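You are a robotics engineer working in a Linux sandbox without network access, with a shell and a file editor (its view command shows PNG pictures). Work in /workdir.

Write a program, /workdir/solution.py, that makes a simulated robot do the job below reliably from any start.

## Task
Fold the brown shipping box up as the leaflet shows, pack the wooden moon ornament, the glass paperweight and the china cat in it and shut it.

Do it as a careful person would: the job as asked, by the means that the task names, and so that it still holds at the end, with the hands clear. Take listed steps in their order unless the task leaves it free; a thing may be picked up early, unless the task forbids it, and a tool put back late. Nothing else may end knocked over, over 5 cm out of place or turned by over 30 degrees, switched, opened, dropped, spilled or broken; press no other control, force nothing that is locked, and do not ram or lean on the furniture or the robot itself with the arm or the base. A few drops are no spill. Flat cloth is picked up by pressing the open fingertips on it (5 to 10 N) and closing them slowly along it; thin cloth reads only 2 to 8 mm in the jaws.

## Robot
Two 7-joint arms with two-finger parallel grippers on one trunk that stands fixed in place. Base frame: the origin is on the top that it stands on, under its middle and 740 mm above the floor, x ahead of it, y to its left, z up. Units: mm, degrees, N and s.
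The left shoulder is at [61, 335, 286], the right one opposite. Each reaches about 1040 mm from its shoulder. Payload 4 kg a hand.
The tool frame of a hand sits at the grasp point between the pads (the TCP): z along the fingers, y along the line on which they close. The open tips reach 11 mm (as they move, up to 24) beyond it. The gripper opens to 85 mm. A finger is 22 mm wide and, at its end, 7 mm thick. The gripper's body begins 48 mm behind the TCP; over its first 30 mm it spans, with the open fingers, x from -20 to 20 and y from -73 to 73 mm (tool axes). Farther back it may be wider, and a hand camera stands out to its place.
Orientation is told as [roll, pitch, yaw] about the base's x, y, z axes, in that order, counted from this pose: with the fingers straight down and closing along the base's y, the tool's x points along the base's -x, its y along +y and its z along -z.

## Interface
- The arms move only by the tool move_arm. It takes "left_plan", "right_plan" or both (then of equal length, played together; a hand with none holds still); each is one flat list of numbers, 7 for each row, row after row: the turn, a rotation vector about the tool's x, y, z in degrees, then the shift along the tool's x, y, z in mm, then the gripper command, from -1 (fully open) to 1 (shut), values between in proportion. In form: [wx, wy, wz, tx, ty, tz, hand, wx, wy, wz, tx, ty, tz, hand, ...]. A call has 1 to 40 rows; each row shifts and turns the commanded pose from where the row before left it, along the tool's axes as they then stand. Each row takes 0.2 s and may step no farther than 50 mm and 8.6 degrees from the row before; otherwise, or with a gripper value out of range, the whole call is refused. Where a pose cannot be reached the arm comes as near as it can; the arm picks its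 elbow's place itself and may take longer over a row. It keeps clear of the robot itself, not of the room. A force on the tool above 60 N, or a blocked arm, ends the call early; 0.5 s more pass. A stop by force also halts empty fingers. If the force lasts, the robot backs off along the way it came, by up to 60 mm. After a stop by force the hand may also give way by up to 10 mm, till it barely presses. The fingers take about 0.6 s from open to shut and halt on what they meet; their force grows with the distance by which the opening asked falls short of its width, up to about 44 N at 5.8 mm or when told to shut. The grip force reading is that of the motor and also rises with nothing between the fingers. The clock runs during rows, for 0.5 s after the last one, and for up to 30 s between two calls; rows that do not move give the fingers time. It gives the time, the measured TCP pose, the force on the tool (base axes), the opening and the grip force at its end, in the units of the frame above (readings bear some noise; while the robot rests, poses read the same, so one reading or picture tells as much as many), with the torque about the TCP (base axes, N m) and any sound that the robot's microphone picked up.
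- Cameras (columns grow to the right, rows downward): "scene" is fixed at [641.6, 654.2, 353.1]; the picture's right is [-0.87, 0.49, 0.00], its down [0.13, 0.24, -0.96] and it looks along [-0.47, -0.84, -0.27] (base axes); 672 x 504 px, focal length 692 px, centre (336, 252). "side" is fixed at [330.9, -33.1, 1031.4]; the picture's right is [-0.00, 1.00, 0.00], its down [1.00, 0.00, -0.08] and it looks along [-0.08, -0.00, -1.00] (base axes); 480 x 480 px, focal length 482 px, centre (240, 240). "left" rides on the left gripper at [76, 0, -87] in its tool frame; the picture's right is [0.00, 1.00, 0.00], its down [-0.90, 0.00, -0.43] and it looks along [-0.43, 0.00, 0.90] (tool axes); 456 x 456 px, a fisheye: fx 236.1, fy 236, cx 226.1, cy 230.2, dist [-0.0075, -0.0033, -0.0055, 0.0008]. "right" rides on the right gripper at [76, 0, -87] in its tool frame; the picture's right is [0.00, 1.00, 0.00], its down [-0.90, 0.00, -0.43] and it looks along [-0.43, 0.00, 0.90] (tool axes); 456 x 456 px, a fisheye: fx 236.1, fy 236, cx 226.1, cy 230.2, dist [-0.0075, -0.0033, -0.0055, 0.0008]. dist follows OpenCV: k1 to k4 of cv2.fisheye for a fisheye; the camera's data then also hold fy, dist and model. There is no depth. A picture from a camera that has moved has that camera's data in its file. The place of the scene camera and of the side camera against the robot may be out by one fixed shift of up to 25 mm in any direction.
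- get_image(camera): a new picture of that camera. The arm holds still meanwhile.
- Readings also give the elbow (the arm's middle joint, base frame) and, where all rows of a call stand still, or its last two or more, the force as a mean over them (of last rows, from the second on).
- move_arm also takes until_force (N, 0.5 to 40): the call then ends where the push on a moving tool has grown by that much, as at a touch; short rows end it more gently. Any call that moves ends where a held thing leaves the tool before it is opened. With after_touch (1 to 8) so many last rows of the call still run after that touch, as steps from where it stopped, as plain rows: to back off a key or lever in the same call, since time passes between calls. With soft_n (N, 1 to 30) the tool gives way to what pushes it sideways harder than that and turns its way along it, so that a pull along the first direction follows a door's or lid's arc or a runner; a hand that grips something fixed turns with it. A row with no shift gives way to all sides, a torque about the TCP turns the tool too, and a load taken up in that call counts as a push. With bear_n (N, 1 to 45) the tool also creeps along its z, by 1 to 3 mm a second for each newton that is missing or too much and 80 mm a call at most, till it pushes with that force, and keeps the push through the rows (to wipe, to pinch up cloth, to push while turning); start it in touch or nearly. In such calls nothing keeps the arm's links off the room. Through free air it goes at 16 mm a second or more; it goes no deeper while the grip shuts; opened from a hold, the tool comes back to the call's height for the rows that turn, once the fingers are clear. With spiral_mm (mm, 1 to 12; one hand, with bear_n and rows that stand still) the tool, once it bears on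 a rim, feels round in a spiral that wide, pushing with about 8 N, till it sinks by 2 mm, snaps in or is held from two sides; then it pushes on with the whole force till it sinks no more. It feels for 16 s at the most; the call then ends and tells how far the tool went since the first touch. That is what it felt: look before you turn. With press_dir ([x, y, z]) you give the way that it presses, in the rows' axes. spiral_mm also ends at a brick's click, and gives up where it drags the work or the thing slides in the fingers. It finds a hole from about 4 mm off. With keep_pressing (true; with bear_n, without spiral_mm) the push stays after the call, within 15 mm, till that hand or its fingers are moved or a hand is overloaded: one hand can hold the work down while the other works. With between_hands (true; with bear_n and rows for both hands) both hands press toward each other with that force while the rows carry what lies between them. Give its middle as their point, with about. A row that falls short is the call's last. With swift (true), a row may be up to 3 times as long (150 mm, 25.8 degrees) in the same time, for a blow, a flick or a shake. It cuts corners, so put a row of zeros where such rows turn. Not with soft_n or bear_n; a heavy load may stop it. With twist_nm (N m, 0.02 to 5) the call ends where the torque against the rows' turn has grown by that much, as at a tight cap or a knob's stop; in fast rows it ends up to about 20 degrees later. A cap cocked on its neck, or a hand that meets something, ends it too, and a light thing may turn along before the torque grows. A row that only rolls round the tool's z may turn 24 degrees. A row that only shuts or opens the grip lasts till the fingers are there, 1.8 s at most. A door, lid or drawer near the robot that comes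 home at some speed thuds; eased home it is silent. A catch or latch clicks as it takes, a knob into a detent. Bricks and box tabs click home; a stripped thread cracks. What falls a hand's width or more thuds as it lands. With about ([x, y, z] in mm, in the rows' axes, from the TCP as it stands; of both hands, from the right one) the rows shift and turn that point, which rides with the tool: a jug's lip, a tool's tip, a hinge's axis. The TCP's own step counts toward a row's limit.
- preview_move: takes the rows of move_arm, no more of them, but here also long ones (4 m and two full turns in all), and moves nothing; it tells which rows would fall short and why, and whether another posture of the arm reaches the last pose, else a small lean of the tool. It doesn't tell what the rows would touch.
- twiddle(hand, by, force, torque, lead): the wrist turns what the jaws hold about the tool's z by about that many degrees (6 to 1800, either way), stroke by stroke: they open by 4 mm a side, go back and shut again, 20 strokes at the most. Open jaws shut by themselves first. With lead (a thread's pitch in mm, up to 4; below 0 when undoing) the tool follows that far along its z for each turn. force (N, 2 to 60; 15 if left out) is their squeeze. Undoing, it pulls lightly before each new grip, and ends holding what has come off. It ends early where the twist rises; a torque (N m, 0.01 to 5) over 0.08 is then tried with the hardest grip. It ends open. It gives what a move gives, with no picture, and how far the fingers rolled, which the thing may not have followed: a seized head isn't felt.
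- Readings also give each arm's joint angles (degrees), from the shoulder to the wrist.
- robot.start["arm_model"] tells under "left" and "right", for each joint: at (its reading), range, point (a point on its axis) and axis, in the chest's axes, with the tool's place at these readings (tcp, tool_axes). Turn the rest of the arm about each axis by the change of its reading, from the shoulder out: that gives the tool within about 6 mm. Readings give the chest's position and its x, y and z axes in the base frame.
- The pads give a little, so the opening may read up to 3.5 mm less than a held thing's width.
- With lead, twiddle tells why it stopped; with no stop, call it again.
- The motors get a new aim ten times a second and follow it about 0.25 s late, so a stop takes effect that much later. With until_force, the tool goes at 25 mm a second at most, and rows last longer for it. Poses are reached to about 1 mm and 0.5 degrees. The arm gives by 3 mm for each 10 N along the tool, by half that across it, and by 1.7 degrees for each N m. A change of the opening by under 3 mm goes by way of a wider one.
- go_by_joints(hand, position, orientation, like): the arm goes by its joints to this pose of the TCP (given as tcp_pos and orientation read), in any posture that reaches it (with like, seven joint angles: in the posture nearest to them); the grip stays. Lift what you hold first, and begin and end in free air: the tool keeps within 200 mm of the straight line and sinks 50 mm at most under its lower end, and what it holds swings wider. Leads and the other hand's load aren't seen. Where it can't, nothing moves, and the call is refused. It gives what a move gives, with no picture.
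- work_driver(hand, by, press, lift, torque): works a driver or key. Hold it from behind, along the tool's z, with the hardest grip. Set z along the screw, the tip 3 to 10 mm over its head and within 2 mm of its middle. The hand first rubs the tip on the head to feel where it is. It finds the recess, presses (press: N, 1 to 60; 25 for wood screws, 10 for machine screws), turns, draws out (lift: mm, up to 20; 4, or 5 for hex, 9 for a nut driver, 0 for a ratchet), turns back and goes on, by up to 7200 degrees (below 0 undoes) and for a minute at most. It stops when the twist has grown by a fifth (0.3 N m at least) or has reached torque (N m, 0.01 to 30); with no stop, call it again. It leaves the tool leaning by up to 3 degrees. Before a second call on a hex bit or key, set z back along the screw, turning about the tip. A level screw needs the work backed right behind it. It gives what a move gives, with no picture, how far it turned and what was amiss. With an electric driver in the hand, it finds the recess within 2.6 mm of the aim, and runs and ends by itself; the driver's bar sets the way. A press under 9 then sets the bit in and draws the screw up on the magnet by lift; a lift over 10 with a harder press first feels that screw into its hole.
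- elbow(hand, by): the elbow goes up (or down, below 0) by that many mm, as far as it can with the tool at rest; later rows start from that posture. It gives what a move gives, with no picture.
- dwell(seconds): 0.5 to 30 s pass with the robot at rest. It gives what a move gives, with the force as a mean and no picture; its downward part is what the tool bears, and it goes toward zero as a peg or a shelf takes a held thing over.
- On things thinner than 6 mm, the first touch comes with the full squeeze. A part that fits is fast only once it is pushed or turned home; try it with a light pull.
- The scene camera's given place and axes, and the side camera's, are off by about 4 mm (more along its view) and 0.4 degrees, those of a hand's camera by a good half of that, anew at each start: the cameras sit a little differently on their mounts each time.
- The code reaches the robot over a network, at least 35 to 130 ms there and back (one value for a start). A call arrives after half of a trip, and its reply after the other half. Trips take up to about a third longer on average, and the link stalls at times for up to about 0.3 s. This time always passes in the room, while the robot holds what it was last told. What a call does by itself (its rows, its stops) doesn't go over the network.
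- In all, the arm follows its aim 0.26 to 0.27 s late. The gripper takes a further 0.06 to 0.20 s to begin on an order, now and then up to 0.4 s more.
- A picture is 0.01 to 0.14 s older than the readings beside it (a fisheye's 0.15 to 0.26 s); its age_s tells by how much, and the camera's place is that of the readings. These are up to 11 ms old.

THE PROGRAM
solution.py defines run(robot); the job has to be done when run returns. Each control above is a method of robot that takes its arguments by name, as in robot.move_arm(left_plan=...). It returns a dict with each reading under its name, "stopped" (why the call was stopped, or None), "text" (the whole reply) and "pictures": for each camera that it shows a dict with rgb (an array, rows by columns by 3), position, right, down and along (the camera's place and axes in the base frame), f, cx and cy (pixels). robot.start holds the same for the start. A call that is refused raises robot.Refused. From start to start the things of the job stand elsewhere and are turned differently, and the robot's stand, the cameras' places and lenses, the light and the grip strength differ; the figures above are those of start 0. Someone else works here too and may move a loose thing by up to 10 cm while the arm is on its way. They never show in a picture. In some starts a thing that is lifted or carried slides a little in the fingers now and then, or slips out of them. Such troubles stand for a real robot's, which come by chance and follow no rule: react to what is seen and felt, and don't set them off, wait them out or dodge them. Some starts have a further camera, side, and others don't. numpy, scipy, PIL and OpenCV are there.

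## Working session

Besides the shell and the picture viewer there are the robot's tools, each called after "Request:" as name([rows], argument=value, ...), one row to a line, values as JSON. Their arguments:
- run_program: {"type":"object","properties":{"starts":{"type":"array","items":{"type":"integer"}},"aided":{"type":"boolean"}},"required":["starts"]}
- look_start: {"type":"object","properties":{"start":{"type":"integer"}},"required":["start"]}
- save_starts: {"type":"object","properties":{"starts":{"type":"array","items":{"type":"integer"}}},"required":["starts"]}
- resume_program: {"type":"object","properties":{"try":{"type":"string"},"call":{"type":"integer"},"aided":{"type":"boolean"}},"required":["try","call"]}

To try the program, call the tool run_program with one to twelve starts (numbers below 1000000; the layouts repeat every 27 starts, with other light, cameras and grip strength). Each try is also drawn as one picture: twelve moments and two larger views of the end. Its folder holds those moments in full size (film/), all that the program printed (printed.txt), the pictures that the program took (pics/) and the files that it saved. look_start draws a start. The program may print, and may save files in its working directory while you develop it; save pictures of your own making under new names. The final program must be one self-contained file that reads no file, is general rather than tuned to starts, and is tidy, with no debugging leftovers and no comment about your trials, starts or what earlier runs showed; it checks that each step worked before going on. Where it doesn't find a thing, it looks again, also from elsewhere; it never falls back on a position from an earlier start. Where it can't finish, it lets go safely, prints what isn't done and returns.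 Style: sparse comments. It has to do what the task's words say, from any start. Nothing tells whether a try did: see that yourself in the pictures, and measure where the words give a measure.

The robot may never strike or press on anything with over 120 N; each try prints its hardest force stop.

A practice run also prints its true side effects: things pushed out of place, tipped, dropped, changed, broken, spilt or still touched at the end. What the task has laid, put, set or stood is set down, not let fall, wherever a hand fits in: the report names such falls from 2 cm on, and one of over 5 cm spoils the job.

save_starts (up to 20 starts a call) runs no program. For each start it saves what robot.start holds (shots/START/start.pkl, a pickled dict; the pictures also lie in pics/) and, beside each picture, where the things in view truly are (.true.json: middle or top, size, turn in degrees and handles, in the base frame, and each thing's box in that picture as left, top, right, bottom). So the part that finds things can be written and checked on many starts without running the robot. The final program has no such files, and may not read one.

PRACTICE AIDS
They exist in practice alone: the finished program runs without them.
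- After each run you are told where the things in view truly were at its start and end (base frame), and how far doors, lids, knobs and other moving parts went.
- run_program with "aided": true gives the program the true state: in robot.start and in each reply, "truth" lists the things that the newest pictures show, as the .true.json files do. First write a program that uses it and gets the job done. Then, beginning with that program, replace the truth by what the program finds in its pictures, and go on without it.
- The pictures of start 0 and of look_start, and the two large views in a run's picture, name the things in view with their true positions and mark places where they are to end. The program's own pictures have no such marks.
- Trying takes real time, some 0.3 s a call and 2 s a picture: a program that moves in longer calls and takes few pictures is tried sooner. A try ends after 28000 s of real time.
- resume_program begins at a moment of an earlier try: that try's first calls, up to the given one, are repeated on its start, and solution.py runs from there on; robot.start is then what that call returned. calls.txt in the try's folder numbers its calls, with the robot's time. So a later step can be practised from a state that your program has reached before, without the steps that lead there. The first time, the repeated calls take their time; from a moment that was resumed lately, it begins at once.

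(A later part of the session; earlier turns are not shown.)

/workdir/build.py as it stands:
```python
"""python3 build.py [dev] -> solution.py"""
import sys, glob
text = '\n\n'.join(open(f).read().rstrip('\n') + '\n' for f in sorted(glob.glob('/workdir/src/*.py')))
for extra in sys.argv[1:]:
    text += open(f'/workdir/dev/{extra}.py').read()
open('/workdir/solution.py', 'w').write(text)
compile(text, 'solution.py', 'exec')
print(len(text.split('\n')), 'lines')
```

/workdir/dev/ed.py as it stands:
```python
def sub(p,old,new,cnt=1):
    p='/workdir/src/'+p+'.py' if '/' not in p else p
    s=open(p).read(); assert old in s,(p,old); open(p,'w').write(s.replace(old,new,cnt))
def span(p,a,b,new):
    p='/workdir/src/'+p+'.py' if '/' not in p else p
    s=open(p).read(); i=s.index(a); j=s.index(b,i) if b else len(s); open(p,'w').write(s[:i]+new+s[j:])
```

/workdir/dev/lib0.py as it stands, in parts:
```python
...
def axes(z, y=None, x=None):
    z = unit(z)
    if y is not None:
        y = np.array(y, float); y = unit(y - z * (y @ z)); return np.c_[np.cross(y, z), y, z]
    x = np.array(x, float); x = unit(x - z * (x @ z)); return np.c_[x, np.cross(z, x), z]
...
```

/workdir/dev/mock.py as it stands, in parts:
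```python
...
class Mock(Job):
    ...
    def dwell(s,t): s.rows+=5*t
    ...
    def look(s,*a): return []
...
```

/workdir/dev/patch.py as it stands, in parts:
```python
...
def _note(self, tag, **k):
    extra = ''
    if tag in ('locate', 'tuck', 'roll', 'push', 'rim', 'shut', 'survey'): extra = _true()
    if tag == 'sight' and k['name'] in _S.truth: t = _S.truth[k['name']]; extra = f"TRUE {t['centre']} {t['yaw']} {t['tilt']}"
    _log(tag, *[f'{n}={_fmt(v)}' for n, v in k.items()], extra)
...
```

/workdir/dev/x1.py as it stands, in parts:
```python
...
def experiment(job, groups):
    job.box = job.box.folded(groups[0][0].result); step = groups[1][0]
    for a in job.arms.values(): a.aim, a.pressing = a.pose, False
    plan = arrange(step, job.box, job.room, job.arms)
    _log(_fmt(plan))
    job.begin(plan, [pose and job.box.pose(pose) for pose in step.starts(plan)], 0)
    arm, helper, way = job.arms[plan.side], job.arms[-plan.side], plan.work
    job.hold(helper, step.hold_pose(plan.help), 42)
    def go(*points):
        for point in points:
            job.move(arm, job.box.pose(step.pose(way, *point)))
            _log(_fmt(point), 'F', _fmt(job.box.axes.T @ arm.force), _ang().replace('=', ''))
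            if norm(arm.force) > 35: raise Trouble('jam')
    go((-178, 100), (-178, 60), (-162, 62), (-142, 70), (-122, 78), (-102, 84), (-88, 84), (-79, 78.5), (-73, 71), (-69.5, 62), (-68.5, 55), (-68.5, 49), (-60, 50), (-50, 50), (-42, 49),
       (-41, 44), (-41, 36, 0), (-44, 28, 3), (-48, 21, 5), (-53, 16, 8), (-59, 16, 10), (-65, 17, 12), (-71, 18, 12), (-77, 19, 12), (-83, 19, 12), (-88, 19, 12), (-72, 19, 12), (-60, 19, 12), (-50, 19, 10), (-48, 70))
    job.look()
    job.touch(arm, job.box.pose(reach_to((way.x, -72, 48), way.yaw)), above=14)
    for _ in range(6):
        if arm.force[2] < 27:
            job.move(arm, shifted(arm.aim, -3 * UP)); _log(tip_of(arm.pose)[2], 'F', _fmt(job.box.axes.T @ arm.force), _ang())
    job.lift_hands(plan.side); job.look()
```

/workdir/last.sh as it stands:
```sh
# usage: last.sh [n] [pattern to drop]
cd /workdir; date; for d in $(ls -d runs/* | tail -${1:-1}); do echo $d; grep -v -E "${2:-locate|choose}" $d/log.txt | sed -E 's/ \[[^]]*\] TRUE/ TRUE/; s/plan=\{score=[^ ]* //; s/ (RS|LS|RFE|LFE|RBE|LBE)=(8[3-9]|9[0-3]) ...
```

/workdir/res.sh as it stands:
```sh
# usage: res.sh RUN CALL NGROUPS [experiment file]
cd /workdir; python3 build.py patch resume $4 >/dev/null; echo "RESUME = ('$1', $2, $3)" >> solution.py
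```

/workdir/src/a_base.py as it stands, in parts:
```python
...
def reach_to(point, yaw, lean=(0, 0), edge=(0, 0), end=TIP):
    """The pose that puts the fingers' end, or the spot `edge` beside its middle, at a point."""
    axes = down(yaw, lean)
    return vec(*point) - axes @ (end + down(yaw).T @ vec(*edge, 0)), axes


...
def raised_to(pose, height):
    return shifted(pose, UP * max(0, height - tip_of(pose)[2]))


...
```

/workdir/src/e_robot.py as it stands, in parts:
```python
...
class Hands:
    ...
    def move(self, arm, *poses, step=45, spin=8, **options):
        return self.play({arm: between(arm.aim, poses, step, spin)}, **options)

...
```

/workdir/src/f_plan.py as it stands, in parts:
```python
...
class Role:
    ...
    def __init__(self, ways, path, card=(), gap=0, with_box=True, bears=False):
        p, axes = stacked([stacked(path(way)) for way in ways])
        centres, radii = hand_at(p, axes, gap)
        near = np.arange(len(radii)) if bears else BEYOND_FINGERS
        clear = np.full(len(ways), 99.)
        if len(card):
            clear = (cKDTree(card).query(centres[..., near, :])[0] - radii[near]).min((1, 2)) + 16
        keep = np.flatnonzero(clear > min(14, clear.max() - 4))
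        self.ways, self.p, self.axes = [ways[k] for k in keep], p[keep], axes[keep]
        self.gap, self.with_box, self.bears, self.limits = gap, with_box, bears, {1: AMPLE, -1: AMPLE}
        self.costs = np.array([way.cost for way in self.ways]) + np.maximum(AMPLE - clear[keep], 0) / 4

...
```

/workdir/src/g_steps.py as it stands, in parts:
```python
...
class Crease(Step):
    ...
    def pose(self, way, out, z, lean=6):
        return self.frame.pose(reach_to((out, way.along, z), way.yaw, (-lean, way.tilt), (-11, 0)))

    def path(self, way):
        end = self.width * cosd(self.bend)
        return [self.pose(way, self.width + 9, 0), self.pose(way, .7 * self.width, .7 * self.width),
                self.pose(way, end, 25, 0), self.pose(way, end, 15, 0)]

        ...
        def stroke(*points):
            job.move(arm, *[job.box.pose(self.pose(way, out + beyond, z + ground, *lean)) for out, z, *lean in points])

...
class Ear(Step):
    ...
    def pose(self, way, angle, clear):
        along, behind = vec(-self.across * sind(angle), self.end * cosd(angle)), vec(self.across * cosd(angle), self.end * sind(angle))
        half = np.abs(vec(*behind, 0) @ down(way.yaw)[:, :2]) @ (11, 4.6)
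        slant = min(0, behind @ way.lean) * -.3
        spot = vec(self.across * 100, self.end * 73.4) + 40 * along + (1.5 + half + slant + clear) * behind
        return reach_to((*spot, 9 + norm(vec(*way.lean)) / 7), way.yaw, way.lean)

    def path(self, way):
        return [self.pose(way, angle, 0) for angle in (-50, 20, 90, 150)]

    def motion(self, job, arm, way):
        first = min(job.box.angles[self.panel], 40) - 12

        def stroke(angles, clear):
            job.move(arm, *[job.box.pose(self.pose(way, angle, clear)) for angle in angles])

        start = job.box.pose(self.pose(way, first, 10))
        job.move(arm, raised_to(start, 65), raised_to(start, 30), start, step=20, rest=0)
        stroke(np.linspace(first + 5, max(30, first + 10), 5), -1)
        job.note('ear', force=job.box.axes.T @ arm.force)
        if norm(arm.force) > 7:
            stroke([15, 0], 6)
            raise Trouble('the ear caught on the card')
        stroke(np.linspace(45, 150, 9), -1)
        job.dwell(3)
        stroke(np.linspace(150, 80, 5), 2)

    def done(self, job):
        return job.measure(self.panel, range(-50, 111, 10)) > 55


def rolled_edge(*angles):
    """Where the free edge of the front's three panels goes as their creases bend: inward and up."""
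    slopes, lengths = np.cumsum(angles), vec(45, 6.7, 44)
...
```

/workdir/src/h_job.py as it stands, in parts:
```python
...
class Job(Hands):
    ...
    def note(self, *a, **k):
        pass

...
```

Request:
resume_program(try="052_start48", call=264, aided=true)

```text
start 48: the program ran to its end; ended at 462 s after 27 calls; force stops 0; side effects: order box inner is still touched; order box back is still touched; picture: runs/055_start48/film.png
truly, at the start (base frame, mm): brown shipping box middle [199.0, 119.0, 2.0], turned -34.0 degrees; wooden moon ornament middle [104.0, 557.0, 14.0], turned 116.0 degrees; brown shipping box inside top [200.0, 121.0, 3.0], turned -34.0 degrees; glass paperweight middle [249.0, 530.0, 16.0], turned -83.0 degrees; china cat middle [314.0, 630.0, 14.0], turned 141.0 degrees; brown shipping box right side middle [300.0, 52.0, 2.0], turned to 0.0 degrees (shut 90.0, open 0.0); brown shipping box right back ear middle [355.0, 134.0, 2.0], turned to 0.0 degrees (shut 90.0, open 0.0); brown shipping box right front ear middle [244.0, -33.0, 2.0], turned to -0.0 degrees (shut 90.0, open 0.0); brown shipping box right lid wing middle [400.0, 221.0, 2.0], turned to 0.0 degrees (shut 90.0, open 0.0); wide tower middle [105.0, 820.0, 47.0], turned 90.0 degrees; brown shipping box back wall middle [254.0, 202.0, 2.0], turned to -0.0 degrees (shut 90.0, open 0.0); model tree middle [185.0, 820.0, 22.0], turned 90.0 degrees; brown shipping box front wall middle [144.0, 37.0, 2.0], turned to -0.0 degrees (shut 90.0, open 0.0); brown shipping box wall top middle [130.0, 15.0, 2.0], turned to -0.0 degrees (shut 90.0, open 0.0); brown shipping box lid middle [306.0, 280.0, 2.0], turned to -0.0 degrees (shut 90.0,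 open 0.0); brown shipping box inner wall middle [116.0, -6.0, 2.0], turned to 0.0 degrees (shut 90.0, open 0.0)
truly, at the end (base frame, mm): brown shipping box middle [261.0, 142.0, 1.0], turned -42.0 degrees; wooden moon ornament middle [104.0, 557.0, 14.0], turned 116.0 degrees; brown shipping box inside top [262.0, 143.0, 3.0], turned -42.0 degrees; glass paperweight middle [249.0, 530.0, 16.0], turned -83.0 degrees; china cat middle [314.0, 630.0, 14.0], turned 141.0 degrees; brown shipping box inner wall middle [230.0, 108.0, 48.0], turned to 34.1 degrees (shut 90.0, open 0.0); brown shipping box back wall middle [328.0, 215.0, 1.0], turned to -0.0 degrees (shut 90.0, open 0.0); brown shipping box wall top middle [213.0, 89.0, 48.0], turned to 57.7 degrees (shut 90.0, open 0.0); brown shipping box front wall middle [210.0, 86.0, 24.0], turned to 92.3 degrees (shut 90.0, open 0.0); brown shipping box left back ear middle [256.0, 249.0, 26.0], turned to 85.2 degrees (shut 90.0, open 0.0); brown shipping box right back ear middle [368.0, 146.0, 26.0], turned to 85.8 degrees (shut 90.0, open 0.0); brown shipping box lid middle [392.0, 285.0, 2.0], turned to 0.7 degrees (shut 90.0, open 0.0); brown shipping box right front ear middle [277.0, 46.0, 26.0], turned to 116.9 degrees (shut 90.0, open 0.0); brown shipping box left front ear middle [165.0, 148.0, 26.0], turned to 116.4 degrees (shut 90.0, open 0.0); brown shipping box right side middle [336.0, 74.0, 24.0], turned to 84.6 degrees (shut 90.0, open 0.0); brown shipping box left side middle [187.0, 210.0, 24.0], turned to 84.6 degrees (shut 90.0, open 0.0)
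truly, parts that move: brown shipping box right side turns from 90 (shut) to 0 (open) degrees: 0 at the start, 0 to 84.6 on the way, 84.6 at the end; brown shipping box right back ear turns from 90 (shut) to 0 (open) degrees: 0 at the start, 0 to 85.9 on the way, 85.8 at the end; brown shipping box right front ear turns from 90 (shut) to 0 (open) degrees: -0 at the start, -0 to 131.8 on the way, 116.9 at the end; brown shipping box right lid wing turns from 90 (shut) to 0 (open) degrees: 0 at the start, 0 to 0 on the way, 0 at the end; brown shipping box back wall turns from 90 (shut) to 0 (open) degrees: -0 at the start, -0.1 to 1.8 on the way, -0 at the end; brown shipping box front wall turns from 90 (shut) to 0 (open) degrees: -0 at the start, -0 to 95.3 on the way, 92.3 at the end; brown shipping box wall top turns from 90 (shut) to 0 (open) degrees: -0 at the start, -0 to 64.3 on the way, 57.7 at the end; brown shipping box lid turns from 90 (shut) to 0 (open) degrees: -0 at the start, -0 to 0.7 on the way, 0.7 at the end
TROUBLE jam
```

```bash
cd /workdir; bash last.sh
```

```text
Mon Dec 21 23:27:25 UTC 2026
runs/055_start48
#238 0s {score=11.6 margin=19.8 side=-1 work={x=0 yaw=90 tilt=12} help={spot=(0,100) yaw=90 lean=(0,20)}}
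#248 442s (-178,100) F (-0,0,-0) 261 142 -42.0 RS81 LS82 RFE89 LFE86 FW50 WT1 IW1
#249 443s (-178,60) F (-0,0,-1) 261 142 -42.0 RS81 LS82 RFE89 LFE86 FW50 WT1 IW1
#250 444s (-162,62) F (-0,-0,-0) 261 142 -42.0 RS81 LS82 RFE89 LFE86 FW50 WT1 IW1
#251 445s (-142,70) F (0,-1,0) 261 142 -42.0 RS81 LS82 RFE89 LFE86 FW62 WT2 IW1
#252 446s (-122,78) F (0,-0,0) 261 142 -42.0 RS81 LS82 RFE89 LFE86 FW73 WT2 IW2
#253 448s (-102,84) F (-0,-1,0) 261 142 -42.0 RS81 LS82 RFE89 LFE88 FW83 WT3 IW3
#254 449s (-88,84) F (1,-2,1) 261 142 -42.0 RS81 LS82 RFE92 LFE92 FW91 WT6 IW5
#255 450s (-79,78) F (-2,-4,2) 261 142 -42.0 RS81 LS82 RFE114 LFE116 FW94 WT13 IW10
#256 451s (-73,71) F (1,-4,4) 261 142 -42.0 RS80 LS82 RFE132 LFE124 FW95 WT22 IW12
#257 452s (-70,62) F (0,-1,6) 261 142 -42.0 RS80 LS78 RFE126 LFE118 FW95 WT41 IW13
#258 453s (-68,55) F (1,1,6) 261 142 -42.0 RS80 LS78 RFE118 LFE112 FW94 WT53 IW13
#259 455s (-68,49) F (2,0,9) 261 142 -42.0 RS80 LS80 RFE115 LFE115 FW94 WT62 IW13
#260 456s (-60,50) F (2,-8,10) 261 142 -42.0 RS81 LS81 RFE116 LFE116 FW94 WT64 IW13
#261 457s (-50,50) F (-0,-7,11) 261 142 -42.0 RS82 LS82 RFE117 LFE116 FW93 WT64 IW15
#262 458s (-42,49) F (-1,-5,10) 261 142 -42.0 RS82 LS82 RFE117 LFE116 FW93 WT63 IW19
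#263 459s (-41,44) F (-1,-7,14) 261 142 -42.0 RS83 LS83 RFE117 LFE116 FW93 WT60 IW26
#264 460s (-41,36,0) F (2,-11,26) 261 142 -42.0 RS84 LS84 RFE117 LFE116 FW93 WT59 IW30
#265 462s (-44,28,3) F (2,-10,39) 261 142 -42.0 RS85 LS85 RFE117 LFE116 FW92 WT58 IW34
#265 462s PRINT TROUBLE jam
#265 462s END TRUE [261 142 -42.0 RFE=117 LFE=116 FW=92 WT=58 IW=34] cpu 4
```

```bash
cd /workdir; python3 - <<'EOF'
import sys; sys.path.insert(0,'dev')
from ed import *
span('/workdir/dev/x1.py', "    go((-178, 100)", "    job.look()", """    go((-178, 100), (-178, 60), (-142, 70), (-102, 84), (-88, 84), (-80, 78.5), (-76, 71), (-76, 64), (-78, 59), (-80, 56), (-80, 52), (-79, 47), (-66, 49), (-52, 49), (-42, 48),
       (-41, 43), (-41, 36, 0), (-44, 28, 3), (-48, 21, 5), (-53, 16, 8), (-59, 16, 10), (-65, 17, 12), (-71, 18, 12), (-77, 19, 12), (-83, 19, 12), (-88, 19, 12), (-72, 19, 12), (-60, 19, 12), (-50, 19, 10), (-48, 70))
""")
EOF
bash res.sh 052_start48 238 1 x1
```

```text
(no output)
```

Request:
resume_program(try="052_start48", call=264, aided=true)

```text
start 48: the program ran to its end; ended at 462 s after 27 calls; force stops 0; side effects: order box inner is still touched; order box back is still touched; picture: runs/056_start48/film.png
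truly, at the start (base frame, mm): brown shipping box middle [199.0, 119.0, 2.0], turned -34.0 degrees; wooden moon ornament middle [104.0, 557.0, 14.0], turned 116.0 degrees; brown shipping box inside top [200.0, 121.0, 3.0], turned -34.0 degrees; glass paperweight middle [249.0, 530.0, 16.0], turned -83.0 degrees; china cat middle [314.0, 630.0, 14.0], turned 141.0 degrees; brown shipping box right side middle [300.0, 52.0, 2.0], turned to 0.0 degrees (shut 90.0, open 0.0); brown shipping box right back ear middle [355.0, 134.0, 2.0], turned to 0.0 degrees (shut 90.0, open 0.0); brown shipping box right front ear middle [244.0, -33.0, 2.0], turned to -0.0 degrees (shut 90.0, open 0.0); brown shipping box right lid wing middle [400.0, 221.0, 2.0], turned to 0.0 degrees (shut 90.0, open 0.0); wide tower middle [105.0, 820.0, 47.0], turned 90.0 degrees; brown shipping box back wall middle [254.0, 202.0, 2.0], turned to -0.0 degrees (shut 90.0, open 0.0); model tree middle [185.0, 820.0, 22.0], turned 90.0 degrees; brown shipping box front wall middle [144.0, 37.0, 2.0], turned to -0.0 degrees (shut 90.0, open 0.0); brown shipping box wall top middle [130.0, 15.0, 2.0], turned to -0.0 degrees (shut 90.0, open 0.0); brown shipping box lid middle [306.0, 280.0, 2.0], turned to -0.0 degrees (shut 90.0, open 0.0); brown shipping box inner wall middle [116.0, -6.0, 2.0], turned to 0.0 degrees (shut 90.0, open 0.0)
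truly, at the end (base frame, mm): brown shipping box middle [261.0, 142.0, 1.0], turned -42.0 degrees; wooden moon ornament middle [104.0, 557.0, 14.0], turned 116.0 degrees; brown shipping box inside top [262.0, 143.0, 3.0], turned -42.0 degrees; glass paperweight middle [249.0, 530.0, 16.0], turned -83.0 degrees; china cat middle [314.0, 630.0, 14.0], turned 141.0 degrees; brown shipping box inner wall middle [230.0, 107.0, 47.0], turned to 28.9 degrees (shut 90.0, open 0.0); brown shipping box back wall middle [328.0, 215.0, 1.0], turned to -0.1 degrees (shut 90.0, open 0.0); brown shipping box wall top middle [213.0, 89.0, 48.0], turned to 65.4 degrees (shut 90.0, open 0.0); brown shipping box front wall middle [210.0, 86.0, 24.0], turned to 91.7 degrees (shut 90.0, open 0.0); brown shipping box left back ear middle [257.0, 248.0, 25.0], turned to 85.2 degrees (shut 90.0, open 0.0); brown shipping box right back ear middle [367.0, 147.0, 25.0], turned to 85.8 degrees (shut 90.0, open 0.0); brown shipping box lid middle [392.0, 285.0, 2.0], turned to 0.7 degrees (shut 90.0, open 0.0); brown shipping box right front ear middle [275.0, 47.0, 25.0], turned to 114.5 degrees (shut 90.0, open 0.0); brown shipping box left front ear middle [165.0, 147.0, 26.0], turned to 113.9 degrees (shut 90.0, open 0.0); brown shipping box right side middle [335.0, 74.0, 24.0], turned to 86.7 degrees (shut 90.0, open 0.0); brown shipping box left side middle [187.0, 210.0, 24.0], turned to 86.6 degrees (shut 90.0, open 0.0)
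truly, parts that move: brown shipping box right side turns from 90 (shut) to 0 (open) degrees: 0 at the start, 0 to 86.7 on the way, 86.7 at the end; brown shipping box right back ear turns from 90 (shut) to 0 (open) degrees: 0 at the start, 0 to 85.9 on the way, 85.8 at the end; brown shipping box right front ear turns from 90 (shut) to 0 (open) degrees: -0 at the start, -0 to 122.4 on the way, 114.5 at the end; brown shipping box right lid wing turns from 90 (shut) to 0 (open) degrees: 0 at the start, 0 to 0 on the way, 0 at the end; brown shipping box back wall turns from 90 (shut) to 0 (open) degrees: -0 at the start, -0.1 to 2.4 on the way, -0.1 at the end; brown shipping box front wall turns from 90 (shut) to 0 (open) degrees: -0 at the start, -0 to 94.2 on the way, 91.7 at the end; brown shipping box wall top turns from 90 (shut) to 0 (open) degrees: -0 at the start, -0 to 66.8 on the way, 65.4 at the end; brown shipping box lid turns from 90 (shut) to 0 (open) degrees: -0 at the start, -0 to 0.7 on the way, 0.7 at the end
TROUBLE jam
```

```bash
cd /workdir; bash last.sh
```

```text
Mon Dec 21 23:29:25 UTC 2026
runs/056_start48
#238 0s {score=11.6 margin=19.8 side=-1 work={x=0 yaw=90 tilt=12} help={spot=(0,100) yaw=90 lean=(0,20)}}
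#248 442s (-178,100) F (-0,0,-0) 261 142 -42.0 RS81 LS82 RFE89 LFE86 FW50 WT1 IW1
#249 443s (-178,60) F (-0,1,-1) 261 142 -42.0 RS81 LS82 RFE89 LFE86 FW50 WT1 IW1
#250 444s (-142,70) F (-0,-0,1) 261 142 -42.0 RS81 LS82 RFE89 LFE86 FW62 WT2 IW2
#251 446s (-102,84) F (-0,-1,1) 261 142 -42.0 RS81 LS82 RFE89 LFE88 FW84 WT3 IW3
#252 447s (-88,84) F (-1,-2,1) 261 142 -42.0 RS81 LS82 RFE91 LFE91 FW91 WT6 IW5
#253 448s (-80,78) F (-1,-4,2) 261 142 -42.0 RS81 LS82 RFE115 LFE116 FW94 WT13 IW10
#254 449s (-76,71) F (0,-3,6) 261 142 -42.0 RS80 LS82 RFE122 LFE121 FW94 WT21 IW13
#255 450s (-76,64) F (-1,-2,6) 261 142 -42.0 RS80 LS82 RFE122 LFE119 FW94 WT31 IW13
#256 451s (-78,59) F (1,-2,7) 261 142 -42.0 RS80 LS79 RFE122 LFE117 FW94 WT35 IW12
#257 452s (-80,56) F (0,-1,8) 261 142 -42.0 RS80 LS79 RFE121 LFE114 FW94 WT40 IW11
#258 454s (-80,52) F (1,0,9) 261 142 -42.0 RS80 LS79 RFE116 LFE110 FW94 WT50 IW11
#259 455s (-79,47) F (2,-0,11) 261 142 -42.0 RS80 LS81 RFE112 LFE111 FW93 WT60 IW11
#260 456s (-66,49) F (1,-10,12) 261 142 -42.0 RS82 LS82 RFE113 LFE113 FW93 WT64 IW12
#261 457s (-52,49) F (-0,-7,11) 261 142 -42.0 RS83 LS83 RFE114 LFE113 FW93 WT64 IW18
#262 458s (-42,48) F (-1,-6,9) 261 142 -42.0 RS84 LS84 RFE114 LFE114 FW92 WT65 IW21
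#263 460s (-41,43) F (0,-7,14) 261 142 -42.0 RS85 LS85 RFE114 LFE114 FW92 WT66 IW23
#264 461s (-41,36,0) F (1,-10,24) 261 142 -42.0 RS86 LS86 RFE114 LFE114 FW92 WT67 IW24
#265 462s (-44,28,3) F (1,-8,35) 261 142 -42.0 RS87 LS87 RFE114 LFE114 FW92 WT65 IW29
#265 462s PRINT TROUBLE jam
#265 462s END TRUE [261 142 -42.0 RFE=114 LFE=114 FW=92 WT=65 IW=29] cpu 4
```

```bash
cd /workdir; python3 - <<'EOF'
import sys; sys.path.insert(0,'dev')
from ed import *
span('/workdir/dev/x1.py', "    go((-178, 100)", "    job.look()", """    go((-178, 100), (-178, 60), (-142, 70), (-102, 86, 5), (-86, 88, 10), (-72, 88, 10), (-62, 87, 10), (-56, 86, 10), (-51, 85, 10), (-57, 84, 10), (-53, 78, 10), (-48, 71, 10), (-45, 63, 8), (-43, 55, 4), (-41, 48),
       (-41, 43), (-41, 36, 0), (-44, 28, 3), (-48, 21, 5), (-53, 16, 8), (-59, 16, 10), (-65, 17, 12), (-71, 18, 12), (-77, 19, 12), (-83, 19, 12), (-88, 19, 12), (-72, 19, 12), (-60, 19, 12), (-50, 19, 10), (-48, 70))
""")
EOF
bash res.sh 052_start48 238 1 x1
```

```text
(no output)
```

Request:
resume_program(try="052_start48", call=264, aided=true)

```text
start 48: the program ran to its end; ended at 491 s after 54 calls; force stops 0; side effects: none; picture: runs/057_start48/film.png
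truly, at the start (base frame, mm): brown shipping box middle [199.0, 119.0, 2.0], turned -34.0 degrees; wooden moon ornament middle [104.0, 557.0, 14.0], turned 116.0 degrees; brown shipping box inside top [200.0, 121.0, 3.0], turned -34.0 degrees; glass paperweight middle [249.0, 530.0, 16.0], turned -83.0 degrees; china cat middle [314.0, 630.0, 14.0], turned 141.0 degrees; brown shipping box right side middle [300.0, 52.0, 2.0], turned to 0.0 degrees (shut 90.0, open 0.0); brown shipping box right back ear middle [355.0, 134.0, 2.0], turned to 0.0 degrees (shut 90.0, open 0.0); brown shipping box right front ear middle [244.0, -33.0, 2.0], turned to -0.0 degrees (shut 90.0, open 0.0); brown shipping box right lid wing middle [400.0, 221.0, 2.0], turned to 0.0 degrees (shut 90.0, open 0.0); wide tower middle [105.0, 820.0, 47.0], turned 90.0 degrees; brown shipping box back wall middle [254.0, 202.0, 2.0], turned to -0.0 degrees (shut 90.0, open 0.0); model tree middle [185.0, 820.0, 22.0], turned 90.0 degrees; brown shipping box front wall middle [144.0, 37.0, 2.0], turned to -0.0 degrees (shut 90.0, open 0.0); brown shipping box wall top middle [130.0, 15.0, 2.0], turned to -0.0 degrees (shut 90.0, open 0.0); brown shipping box lid middle [306.0, 280.0, 2.0], turned to -0.0 degrees (shut 90.0, open 0.0); brown shipping box inner wall middle [116.0, -6.0, 2.0], turned to 0.0 degrees (shut 90.0, open 0.0)
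truly, at the end (base frame, mm): brown shipping box middle [262.0, 142.0, 2.0], turned -42.0 degrees; wooden moon ornament middle [104.0, 557.0, 14.0], turned 116.0 degrees; brown shipping box inside top [263.0, 143.0, 3.0], turned -42.0 degrees; glass paperweight middle [249.0, 530.0, 16.0], turned -83.0 degrees; china cat middle [314.0, 630.0, 14.0], turned 141.0 degrees; brown shipping box inner wall middle [205.0, 80.0, 54.0], turned to 1.5 degrees (shut 90.0, open 0.0); brown shipping box wall top middle [192.0, 66.0, 38.0], turned to 90.7 degrees (shut 90.0, open 0.0); brown shipping box front wall middle [200.0, 74.0, 19.0], turned to 48.6 degrees (shut 90.0, open 0.0); brown shipping box left front ear middle [161.0, 142.0, 28.0], turned to 99.7 degrees (shut 90.0, open 0.0); brown shipping box right front ear middle [269.0, 42.0, 27.0], turned to 99.9 degrees (shut 90.0, open 0.0); brown shipping box back wall middle [329.0, 215.0, 2.0], turned to -0.0 degrees (shut 90.0, open 0.0); brown shipping box left back ear middle [256.0, 249.0, 27.0], turned to 85.2 degrees (shut 90.0, open 0.0); brown shipping box right back ear middle [368.0, 146.0, 26.0], turned to 85.8 degrees (shut 90.0, open 0.0); brown shipping box lid middle [392.0, 285.0, 2.0], turned to 0.0 degrees (shut 90.0, open 0.0); brown shipping box left side middle [186.0, 211.0, 24.0], turned to 82.5 degrees (shut 90.0, open 0.0); brown shipping box right side middle [336.0, 74.0, 24.0], turned to 84.5 degrees (shut 90.0, open 0.0)
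truly, parts that move: brown shipping box right side turns from 90 (shut) to 0 (open) degrees: 0 at the start, 0 to 84.9 on the way, 84.5 at the end; brown shipping box right back ear turns from 90 (shut) to 0 (open) degrees: 0 at the start, 0 to 85.9 on the way, 85.8 at the end; brown shipping box right front ear turns from 90 (shut) to 0 (open) degrees: -0 at the start, -0 to 171.3 on the way, 99.9 at the end; brown shipping box right lid wing turns from 90 (shut) to 0 (open) degrees: 0 at the start, 0 to 0 on the way, 0 at the end; brown shipping box back wall turns from 90 (shut) to 0 (open) degrees: -0 at the start, -0.1 to 6.1 on the way, -0 at the end; brown shipping box front wall turns from 90 (shut) to 0 (open) degrees: -0 at the start, -0 to 109.2 on the way, 48.6 at the end; brown shipping box wall top turns from 90 (shut) to 0 (open) degrees: -0 at the start, -0 to 155 on the way, 90.7 at the end; brown shipping box lid turns from 90 (shut) to 0 (open) degrees: -0 at the start, -0 to 0.8 on the way, 0 at the end
```

```bash
cd /workdir; bash last.sh
```

```text
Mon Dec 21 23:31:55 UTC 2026
runs/057_start48
#238 0s {score=11.6 margin=19.8 side=-1 work={x=0 yaw=90 tilt=12} help={spot=(0,100) yaw=90 lean=(0,20)}}
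#248 442s (-178,100) F (-0,0,-0) 261 142 -42.0 RS81 LS82 RFE89 LFE86 FW50 WT1 IW1
#249 443s (-178,60) F (-0,1,-1) 261 142 -42.0 RS81 LS82 RFE89 LFE86 FW50 WT1 IW1
#250 444s (-142,70) F (-0,-0,1) 261 142 -42.0 RS81 LS82 RFE89 LFE86 FW62 WT2 IW2
#251 446s (-102,86,5) F (-0,-1,1) 261 142 -42.0 RS81 LS82 RFE89 LFE88 FW84 WT3 IW3
#252 447s (-86,88,10) F (1,-2,2) 261 142 -42.0 RS81 LS82 RFE92 LFE92 FW91 WT6 IW5
#253 448s (-72,88,10) F (1,-4,2) 261 142 -42.0 RS80 LS82 RFE120 LFE119 FW94 WT14 IW11
#254 449s (-62,87,10) F (2,-4,2) 261 142 -42.0 RS79 LS82 RFE146 LFE130 FW98 WT20 IW12
#255 450s (-56,86,10) F (-0,-5,3) 262 142 -42.0 RS74 LS82 RFE149 LFE139 FW101 WT23 IW12
#256 451s (-51,85,10) F (1,-4,2) 262 142 -42.0 RS72 LS71 RFE148 LFE142 FW102 WT26 IW12
#257 452s (-57,84,10) F (-0,-3,1) 261 142 -42.0 RS71 LS70 RFE146 LFE141 FW103 WT23 IW10
#258 454s (-53,78,10) F (1,-4,2) 261 142 -42.0 RS70 LS69 RFE149 LFE146 FW104 WT27 IW12
#259 455s (-48,71,10) F (0,-3,2) 261 142 -42.0 RS68 LS68 RFE148 LFE146 FW105 WT34 IW12
#260 456s (-45,63,8) F (-1,-2,3) 261 142 -42.0 RS67 LS66 RFE147 LFE146 FW106 WT42 IW12
#261 457s (-43,55,4) F (-1,-1,3) 261 142 -42.0 RS66 LS66 RFE148 LFE148 FW106 WT51 IW12
#262 458s (-41,48) F (-2,-1,4) 261 142 -42.0 RS66 LS65 RFE152 LFE152 FW108 WT56 IW12
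#263 460s (-41,43) F (-1,-1,7) 261 142 -42.0 RS65 LS65 RFE156 LFE156 FW108 WT60 IW12
#264 461s (-41,36,0) F (-2,0,7) 261 142 -42.0 RS64 LS63 RFE162 LFE162 FW109 WT75 IW10
#265 462s (-44,28,3) F (-2,2,7) 261 142 -42.0 RS63 LS63 RFE170 LFE169 FW109 WT98 IW9
#266 463s (-48,21,5) F (-1,3,6) 261 142 -42.0 RS63 LS63 RFE171 LFE171 FW109 WT114 IW8
#267 464s (-53,16,8) F (-1,6,14) 261 142 -42.0 RS66 LS65 RFE171 LFE171 FW106 WT119 IW6
#268 465s (-59,16,10) F (0,2,5) 261 142 -42.0 RS69 LS66 RFE167 LFE166 FW89 WT139 IW7
#269 467s (-65,17,12) F (-0,1,3) 261 142 -42.0 RS70 LS67 RFE162 LFE161 FW76 WT146 IW7
#270 468s (-71,18,12) F (1,1,3) 261 142 -42.0 RS70 LS67 RFE155 LFE154 FW63 WT152 IW7
#271 469s (-77,19,12) F (1,2,2) 261 142 -42.0 RS71 LS67 RFE142 LFE141 FW43 WT154 IW7
#272 470s (-83,19,12) F (0,2,2) 261 142 -42.0 RS71 LS67 RFE133 LFE132 FW32 WT155 IW7
#273 471s (-88,19,12) F (-0,2,2) 261 142 -42.0 RS71 LS68 RFE131 LFE129 FW30 WT155 IW7
#274 472s (-72,19,12) F (0,-0,3) 261 142 -42.0 RS72 LS69 RFE142 LFE140 FW41 WT154 IW6
#275 474s (-60,19,12) F (0,0,1) 261 142 -42.0 RS72 LS69 RFE146 LFE144 FW47 WT149 IW5
#276 475s (-50,19,10) F (-0,0,0) 261 142 -42.0 RS73 LS69 RFE100 LFE100 FW49 WT91 IW1
#277 476s (-48,70) F (0,-0,0) 261 142 -42.0 RS73 LS69 RFE100 LFE100 FW49 WT91 IW1
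#282 480s 56.5 F (0,1,3) 261 142 -42.0 RS=78 LS=75 RFE=101 LFE=104 FW=45 WT=108 IW=2
#283 482s 54.5 F (-0,1,4) 261 142 -42.0 RS=80 LS=77 RFE=103 LFE=106 FW=44 WT=110 IW=2
#284 483s 52.20003624946376 F (-1,0,3) 261 142 -42.0 LS=81 RFE=107 LFE=111 FW=44 WT=113 IW=2
#285 484s 51.20014499774459 F (1,-0,9) 262 142 -42.0 LS=82 RFE=113 LFE=115 FW=46 WT=113 IW=2
#286 485s 50.70094247915621 F (1,0,12) 262 142 -42.0 LS=82 RFE=119 LFE=120 FW=47 WT=113 IW=2
#287 486s 50.30235617450886 F (1,2,17) 262 142 -42.0 RFE=127 LFE=127 FW=48 WT=113 IW=3
#292 490s END TRUE [262 142 -42.0 LS=82 RFE=100 LFE=100 FW=49 WT=91 IW=2] cpu 5
```

```bash
cd /workdir; python3 - <<'EOF'
import sys; sys.path.insert(0,'dev')
from ed import *
span('/workdir/dev/x1.py', "    go((-178, 100)", "    job.look()", """    go((-178, 100), (-178, 60), (-142, 70), (-102, 83), (-84, 84), (-70, 80), (-62, 75), (-55, 71), (-48, 69), (-41, 68), (-47, 66), (-45, 58), (-42, 50),
       (-41, 43), (-41, 36, 0), (-44, 28, 3), (-48, 21, 5), (-53, 16, 8), (-59, 16, 10), (-65, 17, 12), (-71, 18, 12), (-77, 19, 12), (-83, 19, 12), (-88, 19, 12), (-72, 19, 12), (-60, 19, 12), (-50, 19, 10), (-48, 70))
""")
sub('g_steps', """        stroke(np.linspace(150, 80, 5), 2)
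""", """        stroke(np.linspace(150, 80, 5), 2)
        # The wall has given way outward, and only an upright one will stop the front.
        outside, upright = (job.box.pose(self.beside_wall(way, x)) for x in (114, 94.5))
        job.move(arm, raised_to(arm.aim, 65), raised_to(outside, 65), outside, upright, step=20)
        job.note('upright', force=job.box.axes.T @ arm.force)
        job.dwell(1.5)
        job.move(arm, outside, step=10)
""")
sub('g_steps', """    def path(self, way):
        return [self.pose(way, angle, 0) for angle in (-50, 20, 90, 150)]
""", """    def beside_wall(self, way, x):
        return reach_to((self.across * x, self.end * 58, 35), way.yaw, way.lean, (-self.across * (4.6 if way.yaw % 180 else 11), 0))

    def path(self, way):
        return [*(self.pose(way, angle, 0) for angle in (-50, 20, 90, 150)), self.beside_wall(way, 114)]
""")
sub('f_plan', "keep = np.flatnonzero(clear > min(14, clear.max() - 4))", "keep = np.flatnonzero(clear > min(22 if bears else 14, clear.max() - 4))")
sub('/workdir/dev/patch.py', "'shut', 'survey')", "'shut', 'survey', 'upright')")
EOF
bash res.sh 052_start17 167 1 x1
```

```text
(no output)
```

Request:
resume_program(try="052_start17", call=196, aided=true)

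```text
start 17: the program ran to its end; ended at 412 s after 51 calls; force stops 0; side effects: none; picture: runs/058_start17/film.png
truly, at the start (base frame, mm): brown shipping box middle [184.0, 147.0, 2.0], turned -10.0 degrees; wooden moon ornament middle [158.0, 597.0, 14.0], turned -8.0 degrees; brown shipping box inside top [184.0, 149.0, 3.0], turned -10.0 degrees; glass paperweight middle [352.0, 532.0, 16.0], turned -74.0 degrees; china cat middle [261.0, 494.0, 14.0], turned 14.0 degrees; brown shipping box right front ear middle [286.0, 26.0, 2.0], turned to -0.0 degrees (shut 90.0, open 0.0); brown shipping box right side middle [304.0, 127.0, 2.0], turned to 0.0 degrees (shut 90.0, open 0.0); brown shipping box front wall middle [167.0, 50.0, 2.0], turned to -0.0 degrees (shut 90.0, open 0.0); brown shipping box wall top middle [163.0, 24.0, 2.0], turned to -0.0 degrees (shut 90.0, open 0.0); brown shipping box inner wall middle [158.0, -1.0, 2.0], turned to 0.0 degrees (shut 90.0, open 0.0); brown shipping box right back ear middle [321.0, 224.0, 2.0], turned to 0.0 degrees (shut 90.0, open 0.0); brown shipping box lid flap middle [232.0, 426.0, 2.0], turned to 0.0 degrees (shut 90.0, open 0.0); brown shipping box right lid wing middle [328.0, 322.0, 2.0], turned to 0.0 degrees (shut 90.0, open 0.0); brown shipping box back wall middle [201.0, 245.0, 2.0], turned to -0.0 degrees (shut 90.0, open 0.0); model tree middle [235.0, 770.0, 22.0], turned 90.0 degrees; brown shipping box lid middle [217.0, 338.0, 2.0], turned to 0.0 degrees (shut 90.0, open 0.0)
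truly, at the end (base frame, mm): brown shipping box middle [267.0, 62.0, 2.0], turned 1.0 degrees; wooden moon ornament middle [158.0, 597.0, 14.0], turned -8.0 degrees; brown shipping box inside top [267.0, 64.0, 3.0], turned 1.0 degrees; glass paperweight middle [352.0, 532.0, 16.0], turned -74.0 degrees; china cat middle [261.0, 494.0, 14.0], turned 14.0 degrees; brown shipping box inner wall middle [269.0, -30.0, 55.0], turned to 34.7 degrees (shut 90.0, open 0.0); brown shipping box wall top middle [269.0, -46.0, 36.0], turned to 56.4 degrees (shut 90.0, open 0.0); brown shipping box front wall middle [269.0, -31.0, 17.0], turned to 44.0 degrees (shut 90.0, open 0.0); brown shipping box left front ear middle [198.0, -12.0, 24.0], turned to 90.2 degrees (shut 90.0, open 0.0); brown shipping box right back ear middle [341.0, 139.0, 25.0], turned to 85.7 degrees (shut 90.0, open 0.0); brown shipping box back wall middle [266.0, 162.0, 2.0], turned to -0.0 degrees (shut 90.0, open 0.0); brown shipping box left back ear middle [193.0, 134.0, 24.0], turned to 89.9 degrees (shut 90.0, open 0.0); brown shipping box right front ear middle [341.0, -12.0, 26.0], turned to 86.0 degrees (shut 90.0, open 0.0); brown shipping box left side middle [169.0, 60.0, 24.0], turned to 90.2 degrees (shut 90.0, open 0.0); brown shipping box lid middle [264.0, 256.0, 2.0], turned to 0.0 degrees (shut 90.0, open 0.0); brown shipping box right side middle [368.0, 64.0, 24.0], turned to 86.7 degrees (shut 90.0, open 0.0)
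truly, parts that move: brown shipping box right front ear turns from 90 (shut) to 0 (open) degrees: -0 at the start, -28.5 to 150.2 on the way, 86 at the end; brown shipping box right side turns from 90 (shut) to 0 (open) degrees: 0 at the start, 0 to 146.8 on the way, 86.7 at the end; brown shipping box front wall turns from 90 (shut) to 0 (open) degrees: -0 at the start, -0.1 to 91.4 on the way, 44 at the end; brown shipping box wall top turns from 90 (shut) to 0 (open) degrees: -0 at the start, -0.1 to 97.8 on the way, 56.4 at the end; brown shipping box inner wall turns from 90 (shut) to 0 (open) degrees: 0 at the start, 0 to 63 on the way, 34.7 at the end; brown shipping box right back ear turns from 90 (shut) to 0 (open) degrees: 0 at the start, -28.4 to 149.8 on the way, 85.7 at the end; brown shipping box lid flap turns from 90 (shut) to 0 (open) degrees: 0 at the start, 0 to 0.1 on the way, 0.1 at the end; brown shipping box right lid wing turns from 90 (shut) to 0 (open) degrees: 0 at the start, 0 to 0.1 on the way, 0.1 at the end
```

```bash
cd /workdir; bash last.sh
```

```text
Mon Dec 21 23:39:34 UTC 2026
runs/058_start17
#167 0s {score=9.9 margin=20.0 side=-1 work={x=-15 yaw=90 tilt=-12} help={spot=(0,100) yaw=0 lean=(14,14)}}
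#177 364s (-178,100) F (0,1,-1) 265 65 0.0 RS84 LS87 RFE86 LFE90 FW48 WT6 IW1
#178 365s (-178,60) F (1,1,-1) 265 65 0.0 RS84 LS87 RFE86 LFE90 FW48 WT6 IW1
#179 367s (-142,70) F (-0,-0,0) 265 65 0.0 RS84 LS87 RFE86 LFE90 FW58 WT7 IW2
#180 368s (-102,83) F (0,-1,1) 265 65 0.0 RS84 LS87 RFE88 LFE90 FW81 WT8 IW2
#181 369s (-84,84) F (1,-3,1) 265 65 0.0 RS84 LS87 RFE91 LFE90 FW91 WT13 IW5
#182 370s (-70,80) F (-0,-5,3) 265 66 0.0 RS84 LS87 RFE100 LFE109 FW91 WT29 IW12
#183 371s (-62,75) F (0,-4,2) 265 65 0.0 RS84 LS87 RFE100 LFE111 FW91 WT43 IW11
#184 373s (-55,71) F (-1,-3,2) 265 65 0.0 RS84 LS87 RFE100 LFE110 FW91 WT50 IW11
#185 374s (-48,69) F (0,-1,3) 265 65 0.0 RS84 LS87 RFE99 LFE108 FW91 WT54 IW11
#186 375s (-41,68) F (1,-1,3) 265 65 0.0 RS84 LS87 RFE98 LFE106 FW91 WT55 IW10
#187 376s (-47,66) F (-0,1,4) 265 65 0.0 RS84 LS87 RFE92 LFE90 FW86 WT62 IW11
#188 377s (-45,58) F (1,2,3) 265 65 0.0 RS84 LS87 RFE91 LFE90 FW84 WT71 IW12
#189 379s (-42,50) F (-1,2,3) 265 65 0.0 RS87 LS87 RFE91 LFE90 FW85 WT81 IW12
#190 380s (-41,43) F (-1,1,3) 265 65 0.0 RS89 LS89 RFE92 LFE92 FW87 WT89 IW12
#191 381s (-41,36,0) F (1,-0,5) 265 65 0.0 RS90 LS90 RFE91 LFE91 FW88 WT97 IW12
#192 382s (-44,28,3) F (0,1,6) 266 65 0.0 RS90 LS90 RFE90 LFE91 FW88 WT98 IW26
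#193 383s (-48,21,5) F (-0,2,5) 266 65 0.0 RS90 LS90 RFE90 LFE90 FW88 WT98 IW38
#194 385s (-53,16,8) F (0,2,5) 266 65 0.0 RS90 LS90 RFE90 LFE90 FW88 WT98 IW49
#195 386s (-59,16,10) F (1,5,1) 266 65 0.0 RS90 LS90 RFE90 LFE90 FW88 WT98 IW57
#196 387s (-65,17,12) F (2,9,0) 266 65 0.0 RS90 LS90 RFE90 LFE90 FW89 WT97 IW61
#197 388s (-71,18,12) F (1,16,-1) 266 65 0.0 RS90 LS90 RFE90 LFE90 FW89 WT97 IW61
#198 389s (-77,19,12) F (2,19,-0) 266 63 1.0 RS90 LS90 RFE90 LFE90 FW89 WT97 IW62
#199 391s (-83,19,12) F (3,24,2) 267 61 1.0 RS90 LS90 RFE90 LFE90 FW89 WT96 IW62
#200 392s (-88,19,12) F (2,26,4) 267 60 1.0 RS90 LS90 RFE90 LFE90 FW89 WT96 IW63
#201 393s (-72,19,12) F (1,9,8) 267 60 1.0 RS90 LS90 RFE90 LFE90 FW89 WT96 IW63
#202 394s (-60,19,12) F (0,2,2) 267 60 1.0 RS90 LS90 RFE90 LFE90 FW88 WT96 IW58
#203 396s (-50,19,10) F (-0,1,1) 267 60 1.0 RS90 LS90 RFE90 LFE90 FW88 WT91 IW50
#204 397s (-48,70) F (-0,-0,0) 267 60 1.0 RS90 LS90 RFE86 LFE89 FW52 WT56 IW35
#209 402s 49.40003624946375 F (-2,0,8) 267 61 1.0 FW=39 WT=78 IW=46
#210 403s 49.20003624946375 F (-2,-2,14) 267 61 1.0 FW=39 WT=78 IW=46
#211 404s 49.00007249887229 F (-3,-3,20) 267 61 1.0 RFE=95 LFE=96 FW=40 WT=78 IW=47
#212 406s 48.80007249887229 F (-4,-3,25) 267 61 1.0 RFE=101 LFE=102 FW=41 WT=76 IW=48
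#213 407s 48.60047124026825 F (-4,-3,33) 267 61 1.0 RFE=109 LFE=109 FW=42 WT=74 IW=50
#218 411s END TRUE [267 62 1.0 FW=44 WT=56 IW=35] cpu 5
```

```bash
cd /workdir; ls; ls src dev; wc -l src/*.py; cat build.py; cat res.sh; cat last.sh
```

```text
build.py
dev
last.sh
layouts.png
m1.png
m2.png
mont.py
pics
res.sh
runs
shots
solution.py
src
start0
dev:
cam.py
e1.py
e10.py
e11.py
e12.py
e13.py
e14.py
e15.py
e16.py
e17.py
e2.py
e3.py
e4.py
e5.py
e6.py
e7.py
e8.py
e9.py
ed.py
layouts.py
lib0.py
lib1.py
lk.py
mk.sh
mock.py
ops.py
ops2.py
patch.py
plot.py
resume.py
sv.py
t1.py
t10.py
t11.py
t12.py
t13.py
t2.py
t3.py
t4.py
t5.py
t6.py
t7.py
t8.py
t9.py
tv.py
why.py
x1.py

src:
a_base.py
b_model.py
c_sight.py
d_room.py
e_robot.py
f_plan.py
g_steps.py
h_job.py
  143 src/a_base.py
  154 src/b_model.py
  216 src/c_sight.py
  136 src/d_room.py
  124 src/e_robot.py
  223 src/f_plan.py
  681 src/g_steps.py
  319 src/h_job.py
 1996 total
"""python3 build.py [dev] -> solution.py"""
import sys, glob
text = '\n\n'.join(open(f).read().rstrip('\n') + '\n' for f in sorted(glob.glob('/workdir/src/*.py')))
for extra in sys.argv[1:]:
    text += open(f'/workdir/dev/{extra}.py').read()
open('/workdir/solution.py', 'w').write(text)
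compile(text, 'solution.py', 'exec')
print(len(text.split('\n')), 'lines')
# usage: res.sh RUN CALL NGROUPS [experiment file]
cd /workdir; python3 build.py patch resume $4 >/dev/null; echo "RESUME = ('$1', $2, $3)" >> solution.py
# usage: last.sh [n] [pattern to drop]
cd /workdir; date; for d in $(ls -d runs/* | tail -${1:-1}); do echo $d; grep -v -E "${2:-locate|choose}" $d/log.txt | sed -E 's/ \[[^]]*\] TRUE/ TRUE/; s/plan=\{score=[^ ]* //; s/ (RS|LS|RFE|LFE|RBE|LBE)=(8[3-9]|9[0-3])//g; s/(folding|creasing) the //' | cut -c1-170 | tail -${3:-70}; done
```

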